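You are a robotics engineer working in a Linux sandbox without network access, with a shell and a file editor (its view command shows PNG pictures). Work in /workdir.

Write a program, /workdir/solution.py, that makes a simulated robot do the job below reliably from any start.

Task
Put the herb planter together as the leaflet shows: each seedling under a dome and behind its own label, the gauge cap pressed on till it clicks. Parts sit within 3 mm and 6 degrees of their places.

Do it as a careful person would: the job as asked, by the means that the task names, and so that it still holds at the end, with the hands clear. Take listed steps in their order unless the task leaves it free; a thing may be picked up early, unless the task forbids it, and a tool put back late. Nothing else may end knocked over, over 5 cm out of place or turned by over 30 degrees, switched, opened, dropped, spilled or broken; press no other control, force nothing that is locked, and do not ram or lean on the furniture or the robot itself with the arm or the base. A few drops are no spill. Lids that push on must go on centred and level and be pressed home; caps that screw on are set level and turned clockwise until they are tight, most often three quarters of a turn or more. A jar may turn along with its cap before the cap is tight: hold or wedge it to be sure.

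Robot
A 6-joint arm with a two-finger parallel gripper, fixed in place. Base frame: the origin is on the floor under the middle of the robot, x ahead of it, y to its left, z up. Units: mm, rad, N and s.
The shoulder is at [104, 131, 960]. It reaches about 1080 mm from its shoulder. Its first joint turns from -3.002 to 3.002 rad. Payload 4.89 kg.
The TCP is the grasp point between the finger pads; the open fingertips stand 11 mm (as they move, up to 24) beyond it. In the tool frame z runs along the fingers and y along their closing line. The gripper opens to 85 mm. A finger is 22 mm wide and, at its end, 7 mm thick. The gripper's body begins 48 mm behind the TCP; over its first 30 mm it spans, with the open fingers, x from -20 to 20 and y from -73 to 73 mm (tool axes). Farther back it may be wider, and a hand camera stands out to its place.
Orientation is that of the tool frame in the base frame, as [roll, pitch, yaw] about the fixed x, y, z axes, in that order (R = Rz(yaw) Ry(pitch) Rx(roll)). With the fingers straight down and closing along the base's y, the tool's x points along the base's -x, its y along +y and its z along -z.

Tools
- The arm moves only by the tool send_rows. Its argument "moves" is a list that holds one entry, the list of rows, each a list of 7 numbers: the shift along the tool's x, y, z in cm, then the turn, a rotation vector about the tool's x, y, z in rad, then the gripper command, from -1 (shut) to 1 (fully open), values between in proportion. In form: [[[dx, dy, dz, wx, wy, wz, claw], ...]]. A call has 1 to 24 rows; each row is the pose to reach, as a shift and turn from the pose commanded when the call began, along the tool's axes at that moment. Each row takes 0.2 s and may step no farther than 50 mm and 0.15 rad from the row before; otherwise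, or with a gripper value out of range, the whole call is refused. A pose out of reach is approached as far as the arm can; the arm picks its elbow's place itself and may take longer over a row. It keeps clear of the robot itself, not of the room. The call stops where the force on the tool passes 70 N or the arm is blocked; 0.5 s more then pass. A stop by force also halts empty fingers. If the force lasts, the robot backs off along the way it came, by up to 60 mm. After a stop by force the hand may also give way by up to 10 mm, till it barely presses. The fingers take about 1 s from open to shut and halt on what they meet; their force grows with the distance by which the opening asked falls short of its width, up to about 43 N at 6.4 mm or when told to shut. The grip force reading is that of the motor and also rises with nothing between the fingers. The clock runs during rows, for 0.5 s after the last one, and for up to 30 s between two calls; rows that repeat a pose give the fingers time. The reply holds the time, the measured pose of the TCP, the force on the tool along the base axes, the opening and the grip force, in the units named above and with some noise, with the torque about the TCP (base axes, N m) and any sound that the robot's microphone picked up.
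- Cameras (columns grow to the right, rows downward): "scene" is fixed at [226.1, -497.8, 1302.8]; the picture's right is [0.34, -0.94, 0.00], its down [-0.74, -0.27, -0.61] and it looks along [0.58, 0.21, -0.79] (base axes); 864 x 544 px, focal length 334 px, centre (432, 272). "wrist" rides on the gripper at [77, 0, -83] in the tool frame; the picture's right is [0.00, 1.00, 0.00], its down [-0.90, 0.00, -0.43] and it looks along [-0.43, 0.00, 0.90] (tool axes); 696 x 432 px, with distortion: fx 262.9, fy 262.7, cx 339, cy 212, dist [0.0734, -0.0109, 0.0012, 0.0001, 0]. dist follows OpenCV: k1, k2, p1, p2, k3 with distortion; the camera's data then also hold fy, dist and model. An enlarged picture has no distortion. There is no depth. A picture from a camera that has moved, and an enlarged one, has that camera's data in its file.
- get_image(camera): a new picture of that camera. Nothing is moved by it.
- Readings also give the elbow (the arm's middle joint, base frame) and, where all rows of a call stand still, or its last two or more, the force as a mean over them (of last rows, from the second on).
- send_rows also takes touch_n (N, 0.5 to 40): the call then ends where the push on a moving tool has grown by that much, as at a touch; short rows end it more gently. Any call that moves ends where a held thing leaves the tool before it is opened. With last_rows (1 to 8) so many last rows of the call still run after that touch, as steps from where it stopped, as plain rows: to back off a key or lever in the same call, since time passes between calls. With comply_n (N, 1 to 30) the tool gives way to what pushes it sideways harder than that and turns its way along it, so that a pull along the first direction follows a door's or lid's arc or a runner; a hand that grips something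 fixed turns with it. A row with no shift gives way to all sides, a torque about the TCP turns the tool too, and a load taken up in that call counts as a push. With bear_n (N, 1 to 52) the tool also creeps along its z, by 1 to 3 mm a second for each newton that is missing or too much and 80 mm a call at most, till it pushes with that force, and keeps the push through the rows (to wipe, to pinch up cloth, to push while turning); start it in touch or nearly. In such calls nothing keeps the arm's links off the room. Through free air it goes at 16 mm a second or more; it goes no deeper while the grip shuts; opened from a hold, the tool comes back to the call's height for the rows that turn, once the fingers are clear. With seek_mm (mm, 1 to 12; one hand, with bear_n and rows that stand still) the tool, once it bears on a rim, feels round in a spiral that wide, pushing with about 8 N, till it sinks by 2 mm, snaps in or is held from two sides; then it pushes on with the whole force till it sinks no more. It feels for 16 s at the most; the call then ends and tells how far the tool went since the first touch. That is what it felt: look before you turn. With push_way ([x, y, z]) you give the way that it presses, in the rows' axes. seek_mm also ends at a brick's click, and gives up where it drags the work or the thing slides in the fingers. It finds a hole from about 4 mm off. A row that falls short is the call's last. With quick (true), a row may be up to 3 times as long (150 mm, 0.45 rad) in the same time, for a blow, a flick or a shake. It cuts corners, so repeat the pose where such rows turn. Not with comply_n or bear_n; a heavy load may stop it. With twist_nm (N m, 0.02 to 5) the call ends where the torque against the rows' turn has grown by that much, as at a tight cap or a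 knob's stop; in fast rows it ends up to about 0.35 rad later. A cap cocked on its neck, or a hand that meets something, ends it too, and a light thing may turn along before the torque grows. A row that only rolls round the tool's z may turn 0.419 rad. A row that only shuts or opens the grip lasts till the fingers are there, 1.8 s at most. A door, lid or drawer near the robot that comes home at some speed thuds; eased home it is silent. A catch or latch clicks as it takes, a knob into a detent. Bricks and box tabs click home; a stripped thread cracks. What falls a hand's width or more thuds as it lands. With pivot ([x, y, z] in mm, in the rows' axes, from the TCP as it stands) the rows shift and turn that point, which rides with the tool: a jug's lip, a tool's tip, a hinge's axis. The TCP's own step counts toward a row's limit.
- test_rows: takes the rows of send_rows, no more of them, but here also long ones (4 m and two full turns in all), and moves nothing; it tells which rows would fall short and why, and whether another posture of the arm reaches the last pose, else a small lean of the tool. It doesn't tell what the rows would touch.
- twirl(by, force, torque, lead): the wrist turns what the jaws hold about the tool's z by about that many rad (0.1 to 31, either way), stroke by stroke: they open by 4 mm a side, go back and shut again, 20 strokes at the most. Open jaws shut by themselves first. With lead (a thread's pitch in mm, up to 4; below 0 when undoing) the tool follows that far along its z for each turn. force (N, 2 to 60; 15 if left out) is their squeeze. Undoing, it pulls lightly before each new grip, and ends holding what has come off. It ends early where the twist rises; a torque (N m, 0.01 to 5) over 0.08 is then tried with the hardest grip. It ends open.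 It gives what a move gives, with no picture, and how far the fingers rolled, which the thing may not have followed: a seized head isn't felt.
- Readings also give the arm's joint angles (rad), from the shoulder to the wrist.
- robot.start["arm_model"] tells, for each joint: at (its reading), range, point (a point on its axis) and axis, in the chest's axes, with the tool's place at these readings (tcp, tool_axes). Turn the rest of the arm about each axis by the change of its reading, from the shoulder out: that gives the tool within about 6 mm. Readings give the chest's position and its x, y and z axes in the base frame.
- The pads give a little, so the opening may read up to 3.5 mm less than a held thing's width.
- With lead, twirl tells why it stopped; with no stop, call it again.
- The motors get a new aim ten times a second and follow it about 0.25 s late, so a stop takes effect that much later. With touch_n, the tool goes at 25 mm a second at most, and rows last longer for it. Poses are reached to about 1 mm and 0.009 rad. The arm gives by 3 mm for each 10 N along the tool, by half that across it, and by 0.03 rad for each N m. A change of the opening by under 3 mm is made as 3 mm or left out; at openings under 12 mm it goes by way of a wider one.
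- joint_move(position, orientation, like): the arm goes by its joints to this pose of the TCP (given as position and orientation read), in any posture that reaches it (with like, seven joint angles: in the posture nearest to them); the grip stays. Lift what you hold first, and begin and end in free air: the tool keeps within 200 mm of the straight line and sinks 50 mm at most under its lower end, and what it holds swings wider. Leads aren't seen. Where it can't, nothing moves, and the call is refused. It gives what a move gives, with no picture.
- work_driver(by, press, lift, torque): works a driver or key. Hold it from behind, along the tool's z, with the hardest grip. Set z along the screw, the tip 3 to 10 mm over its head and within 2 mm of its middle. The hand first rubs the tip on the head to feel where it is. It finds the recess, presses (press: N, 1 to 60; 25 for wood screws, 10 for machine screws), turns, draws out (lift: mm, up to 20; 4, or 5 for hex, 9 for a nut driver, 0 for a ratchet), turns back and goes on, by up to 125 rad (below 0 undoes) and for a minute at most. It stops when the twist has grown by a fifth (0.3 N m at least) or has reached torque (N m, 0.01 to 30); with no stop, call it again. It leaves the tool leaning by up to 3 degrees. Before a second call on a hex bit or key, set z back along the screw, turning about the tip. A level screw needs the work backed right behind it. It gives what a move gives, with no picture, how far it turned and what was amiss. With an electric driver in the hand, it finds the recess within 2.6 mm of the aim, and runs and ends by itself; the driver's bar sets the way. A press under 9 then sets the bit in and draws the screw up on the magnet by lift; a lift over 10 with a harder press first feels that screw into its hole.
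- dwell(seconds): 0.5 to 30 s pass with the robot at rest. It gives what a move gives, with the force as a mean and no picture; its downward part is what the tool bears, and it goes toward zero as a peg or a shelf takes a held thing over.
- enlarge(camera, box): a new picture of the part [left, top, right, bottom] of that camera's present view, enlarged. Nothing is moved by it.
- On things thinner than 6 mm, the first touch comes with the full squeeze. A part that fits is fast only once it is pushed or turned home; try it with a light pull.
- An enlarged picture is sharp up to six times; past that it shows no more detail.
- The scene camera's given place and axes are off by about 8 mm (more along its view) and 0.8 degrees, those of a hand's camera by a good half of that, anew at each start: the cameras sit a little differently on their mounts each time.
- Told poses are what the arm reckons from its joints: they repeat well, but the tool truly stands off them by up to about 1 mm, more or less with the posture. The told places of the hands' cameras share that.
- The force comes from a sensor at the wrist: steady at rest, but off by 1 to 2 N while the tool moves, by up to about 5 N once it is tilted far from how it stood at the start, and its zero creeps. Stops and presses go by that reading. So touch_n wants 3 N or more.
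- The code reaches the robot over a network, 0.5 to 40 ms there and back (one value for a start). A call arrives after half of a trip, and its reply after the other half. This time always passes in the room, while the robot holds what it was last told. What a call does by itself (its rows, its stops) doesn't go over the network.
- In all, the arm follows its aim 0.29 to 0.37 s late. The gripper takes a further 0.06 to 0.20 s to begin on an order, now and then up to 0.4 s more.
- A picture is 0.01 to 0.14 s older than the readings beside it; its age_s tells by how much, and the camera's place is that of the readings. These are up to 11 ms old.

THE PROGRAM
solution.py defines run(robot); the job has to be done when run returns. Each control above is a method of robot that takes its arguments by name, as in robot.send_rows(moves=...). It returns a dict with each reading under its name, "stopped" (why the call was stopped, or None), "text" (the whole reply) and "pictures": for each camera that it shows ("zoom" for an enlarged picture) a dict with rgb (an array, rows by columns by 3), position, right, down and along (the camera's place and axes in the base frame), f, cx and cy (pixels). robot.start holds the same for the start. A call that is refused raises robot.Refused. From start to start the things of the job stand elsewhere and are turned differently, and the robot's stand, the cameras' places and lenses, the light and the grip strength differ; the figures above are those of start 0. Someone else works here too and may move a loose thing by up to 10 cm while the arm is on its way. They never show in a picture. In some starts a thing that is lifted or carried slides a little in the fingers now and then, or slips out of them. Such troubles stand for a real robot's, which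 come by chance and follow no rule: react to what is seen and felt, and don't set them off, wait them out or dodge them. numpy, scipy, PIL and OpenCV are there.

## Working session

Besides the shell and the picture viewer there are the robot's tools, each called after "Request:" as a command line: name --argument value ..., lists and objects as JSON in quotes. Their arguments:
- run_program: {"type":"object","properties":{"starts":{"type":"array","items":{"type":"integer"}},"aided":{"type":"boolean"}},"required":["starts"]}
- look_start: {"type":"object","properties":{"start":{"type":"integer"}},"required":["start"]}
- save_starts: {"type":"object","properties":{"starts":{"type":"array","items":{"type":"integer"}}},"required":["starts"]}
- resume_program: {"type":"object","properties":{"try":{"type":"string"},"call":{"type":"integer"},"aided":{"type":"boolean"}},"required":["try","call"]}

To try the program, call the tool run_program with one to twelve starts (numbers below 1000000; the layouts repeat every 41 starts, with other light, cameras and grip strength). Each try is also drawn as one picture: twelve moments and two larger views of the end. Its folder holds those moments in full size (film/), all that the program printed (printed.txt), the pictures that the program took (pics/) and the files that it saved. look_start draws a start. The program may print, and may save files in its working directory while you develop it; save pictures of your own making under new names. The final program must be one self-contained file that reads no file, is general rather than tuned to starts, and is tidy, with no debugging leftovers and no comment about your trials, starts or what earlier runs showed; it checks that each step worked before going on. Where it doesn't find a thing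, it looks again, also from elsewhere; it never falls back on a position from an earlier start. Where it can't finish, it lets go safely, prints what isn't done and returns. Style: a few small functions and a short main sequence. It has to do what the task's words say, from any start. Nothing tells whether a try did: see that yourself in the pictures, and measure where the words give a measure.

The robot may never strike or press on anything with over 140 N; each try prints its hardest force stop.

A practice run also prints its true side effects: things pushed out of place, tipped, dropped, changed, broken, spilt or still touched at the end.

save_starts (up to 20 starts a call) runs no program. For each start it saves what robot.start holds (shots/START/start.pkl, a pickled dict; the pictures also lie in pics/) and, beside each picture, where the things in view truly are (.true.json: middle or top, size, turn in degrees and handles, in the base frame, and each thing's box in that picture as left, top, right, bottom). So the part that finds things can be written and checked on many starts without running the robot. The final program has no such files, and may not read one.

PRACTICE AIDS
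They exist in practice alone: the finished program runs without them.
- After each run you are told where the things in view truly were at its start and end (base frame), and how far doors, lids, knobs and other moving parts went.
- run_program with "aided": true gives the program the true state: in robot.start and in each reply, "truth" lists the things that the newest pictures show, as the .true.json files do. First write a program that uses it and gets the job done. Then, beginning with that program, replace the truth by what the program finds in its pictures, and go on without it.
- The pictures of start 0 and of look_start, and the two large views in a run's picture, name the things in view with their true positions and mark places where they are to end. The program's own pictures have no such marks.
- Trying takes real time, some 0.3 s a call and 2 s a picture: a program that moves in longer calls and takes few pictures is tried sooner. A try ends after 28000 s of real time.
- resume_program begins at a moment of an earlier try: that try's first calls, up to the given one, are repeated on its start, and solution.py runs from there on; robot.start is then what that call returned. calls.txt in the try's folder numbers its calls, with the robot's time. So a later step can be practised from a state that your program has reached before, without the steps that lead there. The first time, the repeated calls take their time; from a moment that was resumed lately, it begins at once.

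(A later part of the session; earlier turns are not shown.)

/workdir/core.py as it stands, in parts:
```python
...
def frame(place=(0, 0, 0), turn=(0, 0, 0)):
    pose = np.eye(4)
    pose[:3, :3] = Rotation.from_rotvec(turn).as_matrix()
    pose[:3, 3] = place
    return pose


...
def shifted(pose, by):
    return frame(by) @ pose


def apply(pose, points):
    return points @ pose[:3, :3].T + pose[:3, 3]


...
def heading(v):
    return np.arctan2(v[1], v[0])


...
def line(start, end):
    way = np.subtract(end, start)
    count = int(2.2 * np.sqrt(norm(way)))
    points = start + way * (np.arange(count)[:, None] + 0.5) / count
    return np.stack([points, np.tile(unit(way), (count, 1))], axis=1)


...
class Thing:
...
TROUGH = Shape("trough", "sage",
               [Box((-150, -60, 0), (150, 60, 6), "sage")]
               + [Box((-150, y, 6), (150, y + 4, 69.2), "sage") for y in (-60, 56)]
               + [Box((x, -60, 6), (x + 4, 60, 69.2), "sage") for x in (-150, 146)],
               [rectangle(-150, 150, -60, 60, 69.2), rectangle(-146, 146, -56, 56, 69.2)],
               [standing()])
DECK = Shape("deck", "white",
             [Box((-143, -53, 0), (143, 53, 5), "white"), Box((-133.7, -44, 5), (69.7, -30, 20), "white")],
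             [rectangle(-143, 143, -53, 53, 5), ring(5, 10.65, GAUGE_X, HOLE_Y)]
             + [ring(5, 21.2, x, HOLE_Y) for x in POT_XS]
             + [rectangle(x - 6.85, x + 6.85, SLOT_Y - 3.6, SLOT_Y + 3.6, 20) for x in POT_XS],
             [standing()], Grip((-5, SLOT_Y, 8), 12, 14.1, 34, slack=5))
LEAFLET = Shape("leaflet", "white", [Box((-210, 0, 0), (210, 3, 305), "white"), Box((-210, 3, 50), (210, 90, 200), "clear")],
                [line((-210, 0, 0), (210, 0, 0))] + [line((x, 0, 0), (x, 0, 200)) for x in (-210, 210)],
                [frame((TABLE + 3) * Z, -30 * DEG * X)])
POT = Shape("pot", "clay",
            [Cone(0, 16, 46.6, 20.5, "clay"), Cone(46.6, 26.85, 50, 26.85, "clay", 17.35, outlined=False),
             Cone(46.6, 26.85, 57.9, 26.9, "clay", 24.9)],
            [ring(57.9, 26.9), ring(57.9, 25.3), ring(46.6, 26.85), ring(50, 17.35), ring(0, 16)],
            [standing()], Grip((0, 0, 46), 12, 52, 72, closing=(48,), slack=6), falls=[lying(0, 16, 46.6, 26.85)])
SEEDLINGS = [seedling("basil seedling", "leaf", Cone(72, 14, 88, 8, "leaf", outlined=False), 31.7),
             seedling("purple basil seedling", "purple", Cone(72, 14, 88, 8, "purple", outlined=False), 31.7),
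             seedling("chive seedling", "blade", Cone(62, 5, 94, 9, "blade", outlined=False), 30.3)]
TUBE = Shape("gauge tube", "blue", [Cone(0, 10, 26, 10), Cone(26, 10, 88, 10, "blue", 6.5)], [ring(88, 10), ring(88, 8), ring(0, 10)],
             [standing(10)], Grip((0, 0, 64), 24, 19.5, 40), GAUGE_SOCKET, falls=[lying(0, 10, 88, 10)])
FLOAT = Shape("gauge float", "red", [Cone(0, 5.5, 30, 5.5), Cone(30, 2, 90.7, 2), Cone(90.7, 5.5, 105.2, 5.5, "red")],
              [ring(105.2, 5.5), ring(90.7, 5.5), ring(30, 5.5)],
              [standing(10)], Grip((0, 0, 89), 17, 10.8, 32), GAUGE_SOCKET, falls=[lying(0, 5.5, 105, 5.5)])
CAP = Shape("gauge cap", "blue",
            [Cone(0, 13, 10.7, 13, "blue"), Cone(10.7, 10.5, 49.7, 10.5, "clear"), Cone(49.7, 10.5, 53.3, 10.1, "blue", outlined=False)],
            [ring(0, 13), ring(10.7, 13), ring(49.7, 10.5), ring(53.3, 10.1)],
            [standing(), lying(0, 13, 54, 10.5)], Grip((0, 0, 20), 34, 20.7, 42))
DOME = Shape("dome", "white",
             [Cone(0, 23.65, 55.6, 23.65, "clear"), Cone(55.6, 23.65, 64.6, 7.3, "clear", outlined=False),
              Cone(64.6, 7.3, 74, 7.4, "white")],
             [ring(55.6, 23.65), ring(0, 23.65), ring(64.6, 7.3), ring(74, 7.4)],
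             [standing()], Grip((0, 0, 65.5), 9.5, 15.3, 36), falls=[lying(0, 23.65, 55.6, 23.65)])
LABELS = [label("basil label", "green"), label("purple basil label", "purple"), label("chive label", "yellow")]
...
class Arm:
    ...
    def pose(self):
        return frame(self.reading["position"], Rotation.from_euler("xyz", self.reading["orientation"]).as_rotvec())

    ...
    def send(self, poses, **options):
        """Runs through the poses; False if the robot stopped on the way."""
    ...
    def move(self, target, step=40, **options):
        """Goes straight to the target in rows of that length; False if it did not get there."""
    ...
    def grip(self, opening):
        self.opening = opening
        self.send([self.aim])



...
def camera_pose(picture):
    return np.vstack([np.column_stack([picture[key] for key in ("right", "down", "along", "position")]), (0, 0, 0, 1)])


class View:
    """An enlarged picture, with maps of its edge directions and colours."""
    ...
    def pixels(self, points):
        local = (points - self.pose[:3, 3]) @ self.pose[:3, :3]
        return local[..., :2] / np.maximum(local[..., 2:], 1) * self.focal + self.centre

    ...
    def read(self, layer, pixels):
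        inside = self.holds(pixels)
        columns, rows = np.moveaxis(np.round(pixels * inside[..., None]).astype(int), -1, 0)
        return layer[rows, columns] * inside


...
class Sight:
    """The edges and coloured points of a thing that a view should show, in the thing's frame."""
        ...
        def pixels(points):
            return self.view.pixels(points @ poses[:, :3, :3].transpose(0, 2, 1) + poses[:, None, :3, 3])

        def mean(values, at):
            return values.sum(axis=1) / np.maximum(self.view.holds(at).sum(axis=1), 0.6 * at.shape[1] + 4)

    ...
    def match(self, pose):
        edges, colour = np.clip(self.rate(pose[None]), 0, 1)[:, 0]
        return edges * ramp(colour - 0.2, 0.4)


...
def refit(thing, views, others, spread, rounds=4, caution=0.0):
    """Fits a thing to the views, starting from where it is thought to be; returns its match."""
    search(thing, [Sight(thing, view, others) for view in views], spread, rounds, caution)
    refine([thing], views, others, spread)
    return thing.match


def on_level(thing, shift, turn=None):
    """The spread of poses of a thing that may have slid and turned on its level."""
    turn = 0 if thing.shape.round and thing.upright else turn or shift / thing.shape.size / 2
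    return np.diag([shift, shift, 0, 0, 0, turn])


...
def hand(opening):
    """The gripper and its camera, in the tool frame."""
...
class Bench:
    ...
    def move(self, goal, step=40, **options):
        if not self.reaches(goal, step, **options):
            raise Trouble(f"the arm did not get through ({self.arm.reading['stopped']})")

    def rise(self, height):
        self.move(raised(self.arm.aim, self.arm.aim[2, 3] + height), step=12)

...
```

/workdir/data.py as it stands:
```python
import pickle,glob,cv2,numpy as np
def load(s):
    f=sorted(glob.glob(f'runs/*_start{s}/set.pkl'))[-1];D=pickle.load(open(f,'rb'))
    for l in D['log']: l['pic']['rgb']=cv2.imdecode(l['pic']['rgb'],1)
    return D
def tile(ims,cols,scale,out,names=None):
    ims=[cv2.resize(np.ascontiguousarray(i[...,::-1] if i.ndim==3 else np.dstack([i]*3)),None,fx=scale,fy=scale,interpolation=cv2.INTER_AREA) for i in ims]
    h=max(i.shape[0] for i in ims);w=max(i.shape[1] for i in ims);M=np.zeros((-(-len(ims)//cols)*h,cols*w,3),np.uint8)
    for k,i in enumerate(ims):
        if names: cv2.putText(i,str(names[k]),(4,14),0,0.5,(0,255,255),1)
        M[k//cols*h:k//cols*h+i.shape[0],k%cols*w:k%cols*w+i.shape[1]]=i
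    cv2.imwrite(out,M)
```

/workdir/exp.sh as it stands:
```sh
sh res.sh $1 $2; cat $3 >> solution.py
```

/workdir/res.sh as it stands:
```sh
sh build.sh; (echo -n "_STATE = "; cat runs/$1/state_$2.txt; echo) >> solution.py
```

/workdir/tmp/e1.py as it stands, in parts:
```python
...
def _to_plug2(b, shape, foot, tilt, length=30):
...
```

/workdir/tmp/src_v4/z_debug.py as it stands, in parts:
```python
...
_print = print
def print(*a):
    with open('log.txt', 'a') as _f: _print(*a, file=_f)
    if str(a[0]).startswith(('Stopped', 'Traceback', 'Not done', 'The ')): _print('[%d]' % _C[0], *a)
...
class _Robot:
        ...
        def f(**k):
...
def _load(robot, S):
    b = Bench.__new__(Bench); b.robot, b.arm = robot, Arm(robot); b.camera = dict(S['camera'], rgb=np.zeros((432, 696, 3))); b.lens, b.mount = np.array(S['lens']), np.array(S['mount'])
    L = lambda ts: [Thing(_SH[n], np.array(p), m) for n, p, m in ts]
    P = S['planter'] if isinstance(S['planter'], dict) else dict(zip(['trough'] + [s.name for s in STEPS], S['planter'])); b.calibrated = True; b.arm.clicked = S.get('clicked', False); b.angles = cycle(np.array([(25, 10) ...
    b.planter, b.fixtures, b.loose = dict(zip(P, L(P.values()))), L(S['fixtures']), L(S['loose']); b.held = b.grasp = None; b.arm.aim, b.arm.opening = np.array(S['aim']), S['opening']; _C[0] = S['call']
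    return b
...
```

Request:
resume_program --try "042_start7" --call 113

```text
start 7: the program ran to its end; ended at 640 s after 320 calls; force stops 0; side effects: none; picture: runs/044_start7/film.png
truly, at the start (base frame, mm): planter deck middle [436.0, -224.0, 750.0], turned -145.0 degrees; planter pot middle [682.0, -130.0, 769.0], turned 168.0 degrees; basil seedling middle [833.0, -213.0, 791.0], turned -141.0 degrees; basil label middle [378.0, -636.0, 774.0], turned -161.0 degrees; seedling dome middle [407.0, -452.0, 777.0], turned -155.0 degrees; planter pot middle [638.0, -24.0, 769.0], turned 138.0 degrees; purple basil seedling middle [777.0, -258.0, 791.0], turned -141.0 degrees; purple basil label middle [520.0, -588.0, 774.0], turned -161.0 degrees; seedling dome middle [302.0, -465.0, 777.0], turned -136.0 degrees; planter pot middle [819.0, -27.0, 769.0], turned 67.0 degrees; chive seedling middle [889.0, -167.0, 794.0], turned -141.0 degrees; chive label middle [449.0, -612.0, 774.0], turned -161.0 degrees; seedling dome middle [256.0, -553.0, 777.0], turned -128.0 degrees; gauge tube middle [505.0, -652.0, 794.0], turned -161.0 degrees; gauge float middle [430.0, -678.0, 803.0], turned -161.0 degrees; gauge cap middle [308.0, -373.0, 767.0], turned -142.0 degrees
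truly, at the end (base frame, mm): planter deck middle [562.0, -321.0, 808.0], turned -135.0 degrees; planter pot middle [645.0, -258.0, 786.0], turned -177.0 degrees; basil seedling middle [834.0, -214.0, 791.0], turned -154.0 degrees; basil label middle [378.0, -636.0, 774.0], turned -161.0 degrees; seedling dome middle [407.0, -452.0, 777.0], turned -155.0 degrees; planter pot middle [594.0, -308.0, 786.0], turned 73.0 degrees; purple basil seedling middle [777.0, -259.0, 791.0], turned -154.0 degrees; purple basil label middle [520.0, -588.0, 774.0], turned -161.0 degrees; seedling dome middle [302.0, -465.0, 777.0], turned -136.0 degrees; planter pot middle [544.0, -359.0, 786.0], turned 3.0 degrees; chive seedling middle [889.0, -167.0, 794.0], turned -137.0 degrees; chive label middle [449.0, -612.0, 774.0], turned -161.0 degrees; seedling dome middle [256.0, -553.0, 777.0], turned -128.0 degrees; gauge tube middle [505.0, -652.0, 794.0], turned -161.0 degrees; gauge float middle [430.0, -678.0, 803.0], turned -161.0 degrees; gauge cap middle [308.0, -373.0, 767.0], turned -142.0 degrees
cost 0.19340825575833476
basil seedling 33.7/0.8S 33.2/1.7c 32.5/2.0 33.7/0.1cS 32.5/0.8 31.3/1.2 32.5/0.2c 31.3/1.6 33.2/0.1SS 32.0/0.1 32.0/0.7c 32.5/0.5 37.6/0.6c 31.3/1.4 32.5/0.8c 29.6/0.9S
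cost 0.3407961641493116
purple basil seedling 34.3/0.1cS 32.5/1.7 32.0/1.5 32.0/1.3 32.5/1.0 32.5/0.5c 32.0/0.1c 34.9/0.7c 35.5/0.3S 32.5/0.5c
cost 0.00025062658472795426
chive seedling 30.8/0.9 30.4/1.5 30.8/1.3 29.9/1.3 29.9/1.4 29.9/1.5 29.9/1.1 29.9/1.5 29.9/1.6 29.9/1.3 29.9/1.4 29.9/1.6 29.9/1.3 29.9/1.3 25.7/0.0S 30.4/1.2
```

```bash
cd /workdir && cp tmp/lib_e.py tmp/e1.py && cat >> tmp/e1.py <<'E'
def run(robot):
    b = _load(_Robot(robot), _STATE)
    for k, (shape, sq) in enumerate(zip(SEEDLINGS, [[31.7] * 18, [31.0] * 18, [30.3] * 12])):
        part, g = _to_plug2(b, shape, 45, 5, 15); out = []
        b.arm.grip(50)
        for s in sq:
            st = ''
            for w in (s + 6.2, s + 3.1, s):
                b.arm.grip(w); st += 'c' * bool(b.arm.reading['stopped'])
            w0 = b.arm.width
            for _ in range(3):
                if b.arm.send([b.arm.aim] * 8): break
                st += 'w'
            w = b.arm.width
            for _ in range(3):
                if b.arm.move(shifted(part.pose @ g, 48 * Z), 12): break
                st += 'S'
            out.append('%.0f,%.1f/%.1f%s' % (w0, w, b.arm.reading['finger_force'], st))
            b.arm.move(shifted(part.pose @ g, 3 * Z), 10)
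            b.arm.grip(50); b.arm.move(shifted(part.pose @ g, 0 * Z), 12)
        _print(shape.name, ' '.join(out))
        b.rise(80)
E
sh exp.sh 042_start7 113 tmp/e1.py
```

```text
(no output)
```

Request:
resume_program --try "042_start7" --call 113

```text
start 7: the program ran to its end; ended at 796 s after 406 calls; force stops 0; side effects: none; picture: runs/045_start7/film.png
truly, at the start (base frame, mm): planter deck middle [436.0, -224.0, 750.0], turned -145.0 degrees; planter pot middle [682.0, -130.0, 769.0], turned 168.0 degrees; basil seedling middle [833.0, -213.0, 791.0], turned -141.0 degrees; basil label middle [378.0, -636.0, 774.0], turned -161.0 degrees; seedling dome middle [407.0, -452.0, 777.0], turned -155.0 degrees; planter pot middle [638.0, -24.0, 769.0], turned 138.0 degrees; purple basil seedling middle [777.0, -258.0, 791.0], turned -141.0 degrees; purple basil label middle [520.0, -588.0, 774.0], turned -161.0 degrees; seedling dome middle [302.0, -465.0, 777.0], turned -136.0 degrees; planter pot middle [819.0, -27.0, 769.0], turned 67.0 degrees; chive seedling middle [889.0, -167.0, 794.0], turned -141.0 degrees; chive label middle [449.0, -612.0, 774.0], turned -161.0 degrees; seedling dome middle [256.0, -553.0, 777.0], turned -128.0 degrees; gauge tube middle [505.0, -652.0, 794.0], turned -161.0 degrees; gauge float middle [430.0, -678.0, 803.0], turned -161.0 degrees; gauge cap middle [308.0, -373.0, 767.0], turned -142.0 degrees
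truly, at the end (base frame, mm): planter deck middle [562.0, -321.0, 808.0], turned -135.0 degrees; planter pot middle [645.0, -258.0, 786.0], turned -177.0 degrees; basil seedling middle [833.0, -213.0, 791.0], turned -155.0 degrees; basil label middle [378.0, -636.0, 774.0], turned -161.0 degrees; seedling dome middle [407.0, -452.0, 777.0], turned -155.0 degrees; planter pot middle [594.0, -308.0, 786.0], turned 73.0 degrees; purple basil seedling middle [777.0, -259.0, 791.0], turned -153.0 degrees; purple basil label middle [520.0, -588.0, 774.0], turned -161.0 degrees; seedling dome middle [302.0, -465.0, 777.0], turned -136.0 degrees; planter pot middle [544.0, -359.0, 786.0], turned 3.0 degrees; chive seedling middle [889.0, -167.0, 794.0], turned -137.0 degrees; chive label middle [449.0, -612.0, 774.0], turned -161.0 degrees; seedling dome middle [256.0, -553.0, 777.0], turned -128.0 degrees; gauge tube middle [505.0, -652.0, 794.0], turned -161.0 degrees; gauge float middle [430.0, -678.0, 803.0], turned -161.0 degrees; gauge cap middle [308.0, -373.0, 767.0], turned -142.0 degrees
cost 0.19340825575833476
basil seedling 34,32.0/1.7c 34,32.0/2.1c 36,32.0/2.5c 32,32.0/1.8 38,32.0/2.4c 32,32.0/1.8 32,32.0/1.7 32,32.0/1.0 32,32.5/0.8 31,31.3/1.5 40,32.5/1.1c 33,32.5/1.2c 37,32.5/1.3c 31,31.3/1.5 41,32.5/1.4c 31,31.3/1.7 31,31.6/2.0 32,31.6/1.4
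cost 0.3407961641493116
purple basil seedling 34,31.6/2.3c 29,31.6/1.5w 34,32.0/1.9c 33,32.0/1.3c 30,32.0/1.5w 32,32.0/1.2 34,31.3/1.9c 31,31.3/1.4 32,31.6/1.3 32,31.6/0.3 36,31.6/1.7c 31,30.8/1.7 31,30.8/1.4 40,31.6/1.5w 31,30.8/1.1 31,30.8/1.5 31,31.6/1.0w 32,31.6/0.9c
cost 0.00025062658472795426
chive seedling 30,29.9/1.6 30,29.9/1.7 30,29.9/0.9 36,30.8/1.3c 30,29.9/1.9 30,29.9/1.2 32,31.3/0.6c 31,30.8/0.6 34,30.8/0.4c 31,30.8/1.3c 36,30.8/0.0c 30,29.9/1.5
```

```bash
cd /workdir && cat off.py off2.py sheet.py ed.py | head -90; ls runs/042_start5/pics | head -60 | tr '\n' ' '; cat runs/042_start5/pics/$(ls runs/042_start5/pics | grep zoom.json | head -1)
```

```text
from vt import *
import json,re
def pic(f):
    p=json.load(open(f[:-4]+'.json'));p['rgb']=cv2.imread(f)[...,::-1];return p
def mount_of(run):
    m=re.search(r'mount \[(.*?)\] \[(.*?)\]',open(run+'/printed.txt').read());return frame(np.fromstring(m[1],sep=' '),np.fromstring(m[2],sep=' ')/1000)
LENS=np.eye(4);LENS[:3]=np.array([[0,1,0],[-.9026,0,-.4305],[-.4305,0,.9026],[77,0,-83]]).T
def view(run,f,w=85,M=None):
    p=pic(f);return View(p,mount_of(run) if M is None else M,[Thing(hand(w),camera_pose(p)@inv(LENS))])
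def zooms(run): return sorted(glob.glob(run+'/pics/*zoom.png'))
def crop(v,things,others=(),mm=70,out=260):
    t=things[0];c=v.pixels(t.middle);r=mm*v.focal/norm(t.middle-v.pose[:3,3]);k=out/2/r
    A=np.float32([[k,0,out/2-k*c[0]],[0,k,out/2-k*c[1]]]);im=cv2.warpAffine(np.clip(v.image,0,255).astype(np.uint8),A,(out,out),flags=cv2.INTER_CUBIC)
    for t in things:
        S=Sight(t,v,list(others))
        for P,col in ((S.edges[:,0],(255,0,255)),(S.paint,(0,255,255))):
            for u,w in v.pixels(apply(t.pose,P))*k+A[:,2]: cv2.circle(im,(int(np.clip(u,-9,999)),int(np.clip(w,-9,999))),1,col,-1)
    return im
from off import *
import sys
run=sys.argv[1];s=int(run.split('start')[1])%41;T=json.load(open(f'shots/{s}/pics/000_scene.true.json'))['things']
V=[view(run,f) for f in zooms(run)[int(sys.argv[2]):int(sys.argv[2])+12]];known=[]
for name,shape in [('',TROUGH),('',LEAFLET),('planter deck',DECK),*NAMES.items()]:
    t0=time.time();F=find_all(shape,V,known,shape.rests);C=[t['centre'] for t in T if t['name']==name] or [F[0].middle]
    print('  %-22s'%shape.name,' '.join('%.2f/%.1f'%(t.match,min(norm((t.middle-c)[:2]) for c in C)) for t in F[:6]),' t=%.1f'%(time.time()-t0))
    if not name: known+=F[:1]
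import sys,cv2,numpy as np
def sheet(files,out,cols=2,scale=1.0,label=True):
    ims=[]
    for f in files:
        im=cv2.imread(f)
        if scale!=1: im=cv2.resize(im,None,fx=scale,fy=scale,interpolation=cv2.INTER_AREA if scale<1 else cv2.INTER_CUBIC)
        if label: cv2.putText(im,f.split('/')[-1],(5,15),0,0.5,(0,255,255),1)
        ims.append(im)
    h=max(i.shape[0] for i in ims);w=max(i.shape[1] for i in ims)
    rows=(len(ims)+cols-1)//cols
    M=np.zeros((rows*h,cols*w,3),np.uint8)
    for k,i in enumerate(ims):
        M[k//cols*h:k//cols*h+i.shape[0],k%cols*w:k%cols*w+i.shape[1]]=i
    cv2.imwrite(out,M)
if __name__=='__main__':
    sheet(sys.argv[4:],sys.argv[1],int(sys.argv[2]),float(sys.argv[3]))
class F:
    def __init__(s,n): s.n='/workdir/src/'+n+'.py'; s.s=open(s.n).read()
    def rep(s,o,n):
        assert s.s.count(o)==1,(s.s.count(o),o); s.s=s.s.replace(o,n); s.save(); return s
    def between(s,a,b,n):
        i=s.s.index(a); j=s.s.index(b,i) if b else len(s.s); s.s=s.s[:i]+n+s.s[j:]; s.save(); return s
    def save(s): open(s.n,'w').write(s.s)
000_scene.json 000_scene.png 000_wrist.json 000_wrist.png 002_zoom.json 002_zoom.png 005_zoom.json 005_zoom.png 007_zoom.json 007_zoom.png 010_zoom.json 010_zoom.png 012_zoom.json 012_zoom.png 015_zoom.json 015_zoom.png 017_zoom.json 017_zoom.png 020_zoom.json 020_zoom.png 022_zoom.json 022_zoom.png 024_zoom.json 024_zoom.png 027_zoom.json 027_zoom.png 029_zoom.json 029_zoom.png 031_zoom.json 031_zoom.png 034_zoom.json 034_zoom.png 036_zoom.json 036_zoom.png 038_zoom.json 038_zoom.png 041_zoom.json 041_zoom.png 043_zoom.json 043_zoom.png 046_zoom.json 046_zoom.png 049_zoom.json 049_zoom.png 051_zoom.json 051_zoom.png 060_zoom.json 060_zoom.png 062_zoom.json 062_zoom.png 068_zoom.json 068_zoom.png 071_zoom.json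 071_zoom.png 073_zoom.json 073_zoom.png 082_zoom.json 082_zoom.png 083_zoom.json 083_zoom.png {"position": [606.4, -315.3, 1259.7], "right": [0.4983, 0.867, -0.0016], "down": [0.8428, -0.4841, 0.2356], "along": [0.2035, -0.1188, -0.9718], "f": 327.5, "cx": 346.9, "cy": 262.8, "age_s": 0.087}
```

```bash
cd /workdir && head -c 900 vt.py; cat > off3.py <<'E'
from core import *
import json,glob,re,time
def pic(f):
    p=json.load(open(f[:-4]+'.json'));p['rgb']=cv2.imread(f)[...,::-1];return p
SH={v.name: v for v in [TROUGH, DECK, LEAFLET, POT, TUBE, FLOAT, CAP, DOME] + SEEDLINGS + LABELS}
def state(run,call):
    S=eval(open(f'runs/{run}/state_{call}.txt').read());L=lambda ts:[Thing(SH[n],np.array(p),m) for n,p,m in ts]
    S['planter']=dict(zip(S['planter'],L(S['planter'].values())));S['fixtures']=L(S['fixtures']);S['loose']=L(S['loose']);return S
def views(run,S,a,b,w=85):
    fs=[f for f in sorted(glob.glob(f'runs/{run}/pics/*zoom.png')) if a<=int(f.split('/')[-1].split('_')[0])<=b]
    return [View(pic(f),np.array(S['mount']),[Thing(hand(w),camera_pose(pic(f))@inv(np.array(S['lens'])))]) for f in fs]
def ortho(V,pose,half=(150,100),k=2.5):
    v=min(V,key=lambda v:norm(v.pixels(pose[:3,3])-np.array(v.image.shape[1::-1])*(0.5,0.35)))
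    xs,ys=np.meshgrid(np.arange(-half[0],half[0],1/k),-np.arange(-half[1],half[1],1/k))
    im=cv2.remap(v.image,v.pixels(apply(pose,np.dstack([xs,ys,0*xs]))).astype(np.float32),None,cv2.INTER_CUBIC).clip(0,255).astype(np.uint8)
    for x in range(-150,151,25): cv2.line(im,(int((x+half[0])*k),0),(int((x+half[0])*k),8+8*(x%50==0)),(255,0,255))
    for y in range(-100,101,25): cv2.line(im,(0,int((half[1]-y)*k)),(8+8*(y%50==0),int((half[1]-y)*k)),(255,0,255))
    return im
E
python3 - <<'E'
from off3 import *
ims=[]
for run in '042_start5','042_start8':
    S=state(run,38);V=views(run,S,13,38);T={t.shape.name:t for t in S['loose']}
    a,b,c=[T[s.name].pose[:3,3] for s in SEEDLINGS];P=frame(np.mean([a,b,c],0),heading(b-c)*Z);print([apply(inv(P),x).round(1) for x in (a,b,c)])
    L=T['chive label'].pose;print([(n,apply(inv(L),T[n].pose[:3,3]).round(1)) for n in T if 'label' in n or n in('gauge tube','gauge float')])
    ims.append(np.hstack([ortho(V,P),ortho(V,L)]))
cv2.imwrite('tmp/s.jpg',np.vstack(ims)[...,::-1])
E
```

```text
from core import *
from data import *
import time
np.set_printoptions(precision=2,suppress=True,linewidth=160)
def draw(view,things,others=()):
    im=np.clip(view.image,0,255).astype(np.uint8).copy()
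    for t in things:
        s=Sight(t,view,list(others))
        for u,v in view.pixels(apply(t.pose,s.edges[:,0])):
            if abs(u)<5000 and abs(v)<5000: cv2.circle(im,(int(round(u)),int(round(v))),1,(255,0,255),-1)
    return im
def yaw(t): return float(heading(t.pose[:3,0])/DEG)
def calib(s):
    D=load(s);L=D['log'];V=[View(l['pic'],np.eye(4)) for l in L if l['name'] in('scan','calib')]
    t0=time.time();tr=detect(TROUGH,V[0],[],TROUGH.rests)[0];de=detect(DECK,V[0],[tr],DECK.rests)[0]
    S=[]
    for v in V:
        t=Thing(DECK,de.pose);search(t,[Sight(t,v,[])],on_level(8,.02));refine([t],[v],[],np.diag([5,5,5,.01,.01,.02]));S.append(t)
    M,de=fit_mount(V,S);search(tr,[Sight[array([ 0.1, -0.1,  0. ]), array([72.,  0.,  0.]), array([-72.1,   0. ,   0. ])]
[('gauge tube', array([-39.7,  56.4,   0. ])), ('gauge float', array([40.2, 56.3,  0. ])), ('basil label', array([75.1,  0.2,  0. ])), ('purple basil label', array([-75.3,   0.4,   0. ])), ('chive label', array([ 0., -0.,  0.]))]
[array([-0.1, -1. ,  0. ]), array([72.2,  0.5,  0. ]), array([-72.1,   0.5,   0. ])]
[('gauge tube', array([-41.3,  56.6,   0. ])), ('basil label', array([74.1,  1.7, -0. ])), ('chive label', array([0., 0., 0.])), ('gauge float', array([37.4, 57.3,  0. ])), ('purple basil label', array([-75.4,  -0.9,  -0. ]))]
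```

View /workdir/tmp/s.jpg

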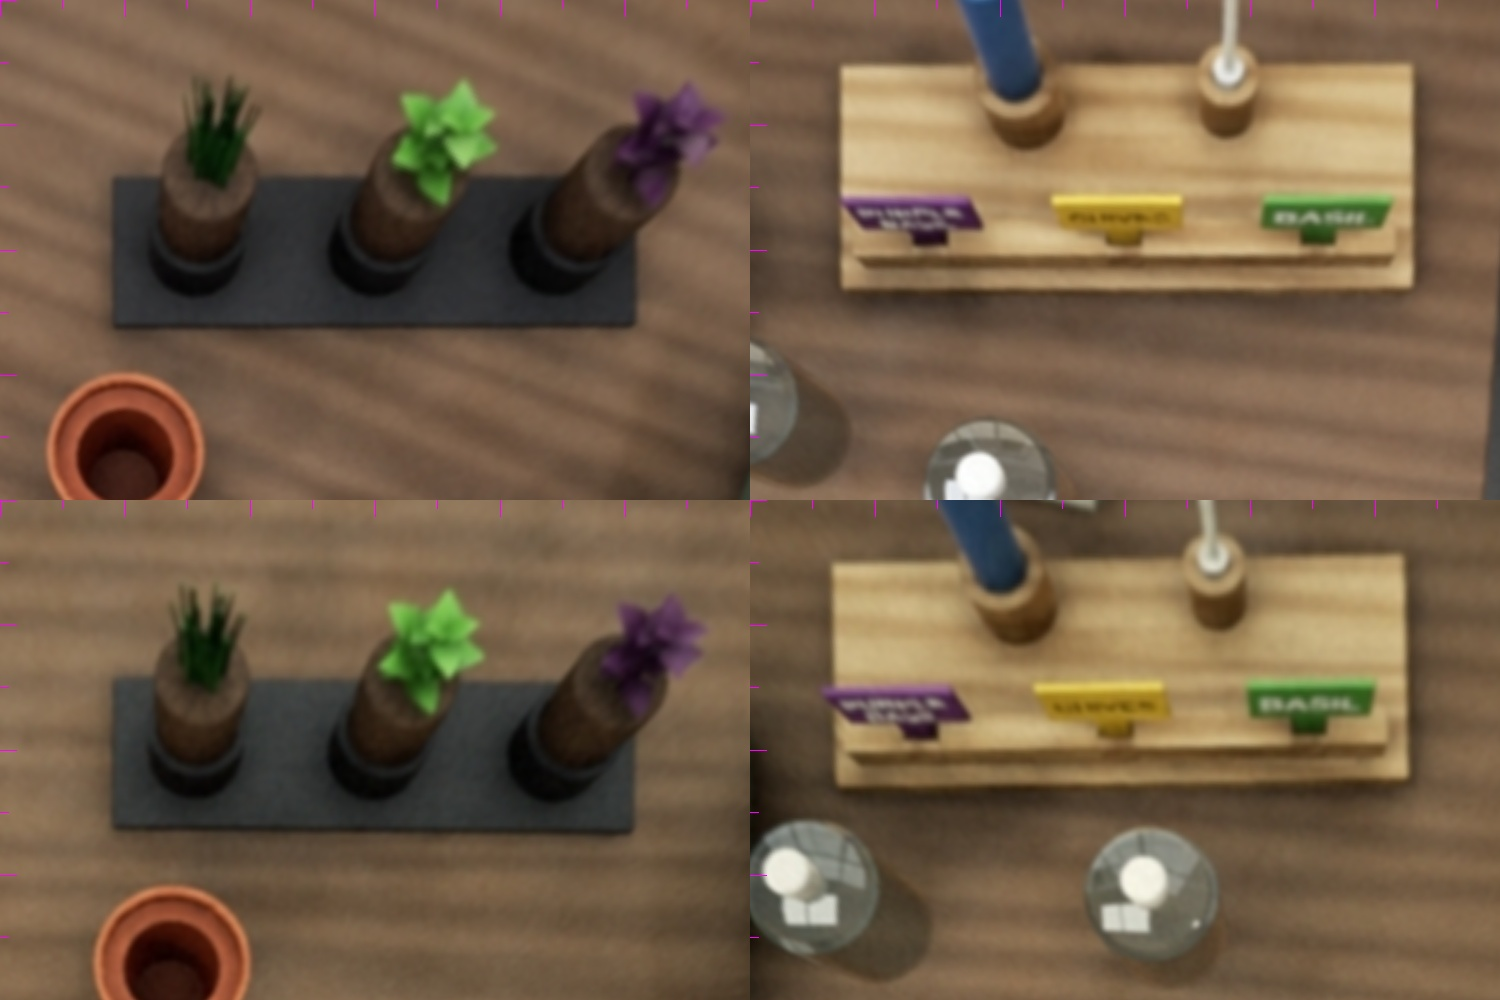

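```bash
cd /workdir && ls runs/042_start3/pics | grep png | awk -F_ '$1>266 && $1<280 || $1>537 && $1<552' | tr '\n' ' '; python3 - <<'E'
from off3 import *
ims=[]
for call,a,b in (267,268,274),(538,539,545):
    S=state('042_start3',call);V=views('042_start3',S,a,b,40);t=[t for t in S['loose'] if t.shape is TUBE][0]
    refit(t,V,[],on_level(t,3));ax=t.pose[:3,2]
    P=frame(t.middle,heading(ax)*Z);ims.append(ortho(V[-1:],P,(52,16),12));print(len(V),t.match)
cv2.imwrite('tmp/s.jpg',np.vstack(ims)[...,::-1])
E
```

```text
268_zoom.png 270_zoom.png 272_zoom.png 274_zoom.png 279_zoom.png 538_zoom.png 540_zoom.png 542_zoom.png 544_zoom.png 547_zoom.png 549_zoom.png 551_zoom.png 4 0.5059199547477011
3 0.0
```

View /workdir/tmp/s.jpg

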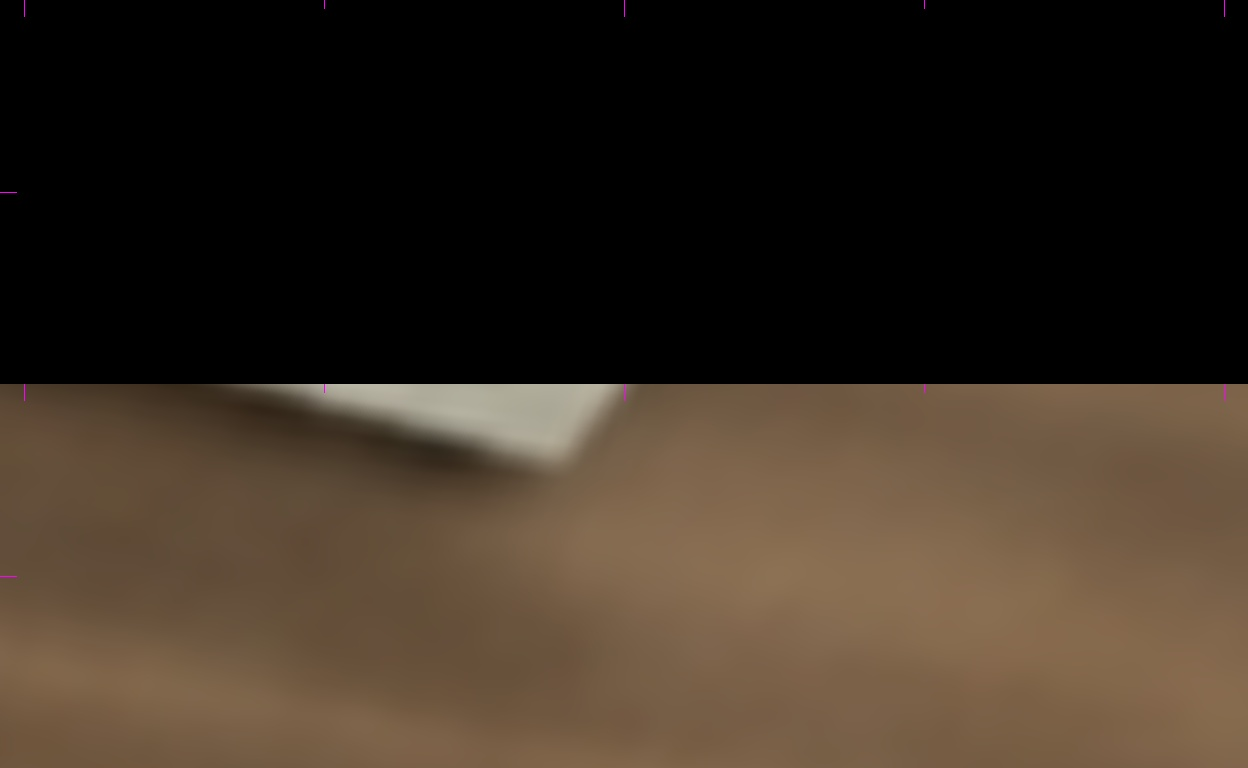

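```bash
cd /workdir && python3 - <<'E'
from off3 import *
ims=[]
for call,a,b in (267,262,274),(538,532,545):
    S=state('042_start3',call);V=views('042_start3',S,a,b,40);t=[t for t in S['loose'] if t.shape is TUBE][0]
    print([round(float(Sight(t,v,[]).match(t.pose)),2) for v in V])
    V=[v for v in V if Sight(t,v,[]).match(t.pose)>0.2]; v=max(V,key=lambda v:v.focal/norm(v.pose[:3,3]-t.middle))
    refit(t,[v],[],on_level(t,3));ax=t.pose[:3,2];print(apply(inv(t.pose),v.pose[:3,3]))
    P=frame(t.middle,heading(ax)*Z);ims.append(ortho([v],P,(52,14),10))
cv2.imwrite('tmp/s.jpg',np.vstack(ims)[...,::-1])
E
```

```text
[0.0, 0.16, 0.48, 0.71, 0.65, 0.67, 0.0]
[-379.50250606  -86.2728      -34.11223383]
[0.0, 0.0, 0.0, 0.0, 0.0, 0.0, 0.0]Traceback (most recent call last):
  File "<stdin>", line 6, in <module>
ValueError: max() iterable argument is empty
```

View /workdir/tmp/s.jpg

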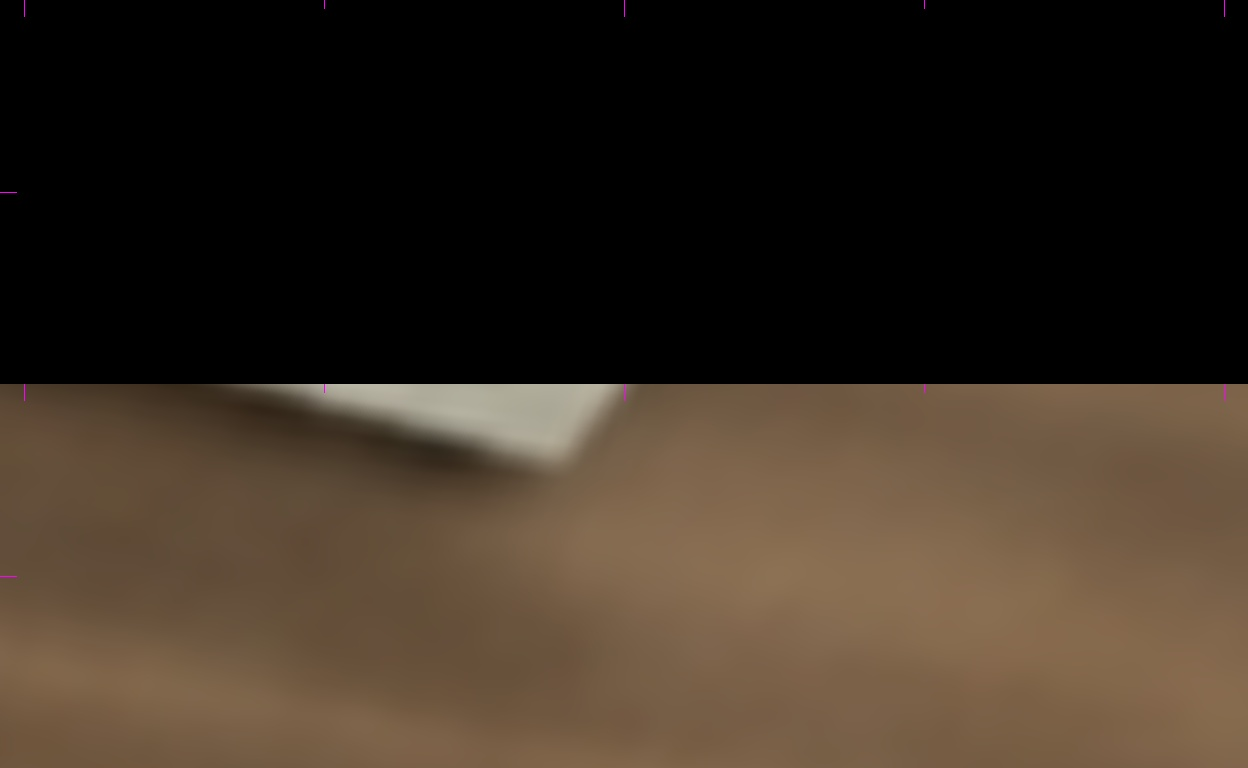

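```bash
cd /workdir && python3 - <<'E'
import cv2,glob,numpy as np
a=cv2.imread(glob.glob('runs/042_start3/d056*')[0]);b=cv2.imread(glob.glob('runs/042_start3/d038*')[0]);c=cv2.imread(glob.glob('runs/042_start3/d057*')[0])
f=lambda im,x,y:cv2.resize(im[y:y+70,x:x+110],None,fx=3.2,fy=3.2,interpolation=cv2.INTER_CUBIC)
cv2.imwrite('tmp/s.jpg',np.hstack([f(a,285,10),f(b,285,340),f(c,290,60)]))
E
tail -3 runs/042_start3/calls.txt; grep -c enlarge runs/042_start3/calls.txt; sed -n '268,274p' runs/042_start3/calls.txt
```

```text
945 1471.2 s enlarge
946 1474.2 s send_rows
947 1474.2 s enlarge
246
268 476.1 s send_rows
269 476.1 s enlarge
270 478.0 s send_rows
271 478.0 s enlarge
272 479.2 s send_rows
273 481.2 s send_rows
274 482.6 s send_rows
```

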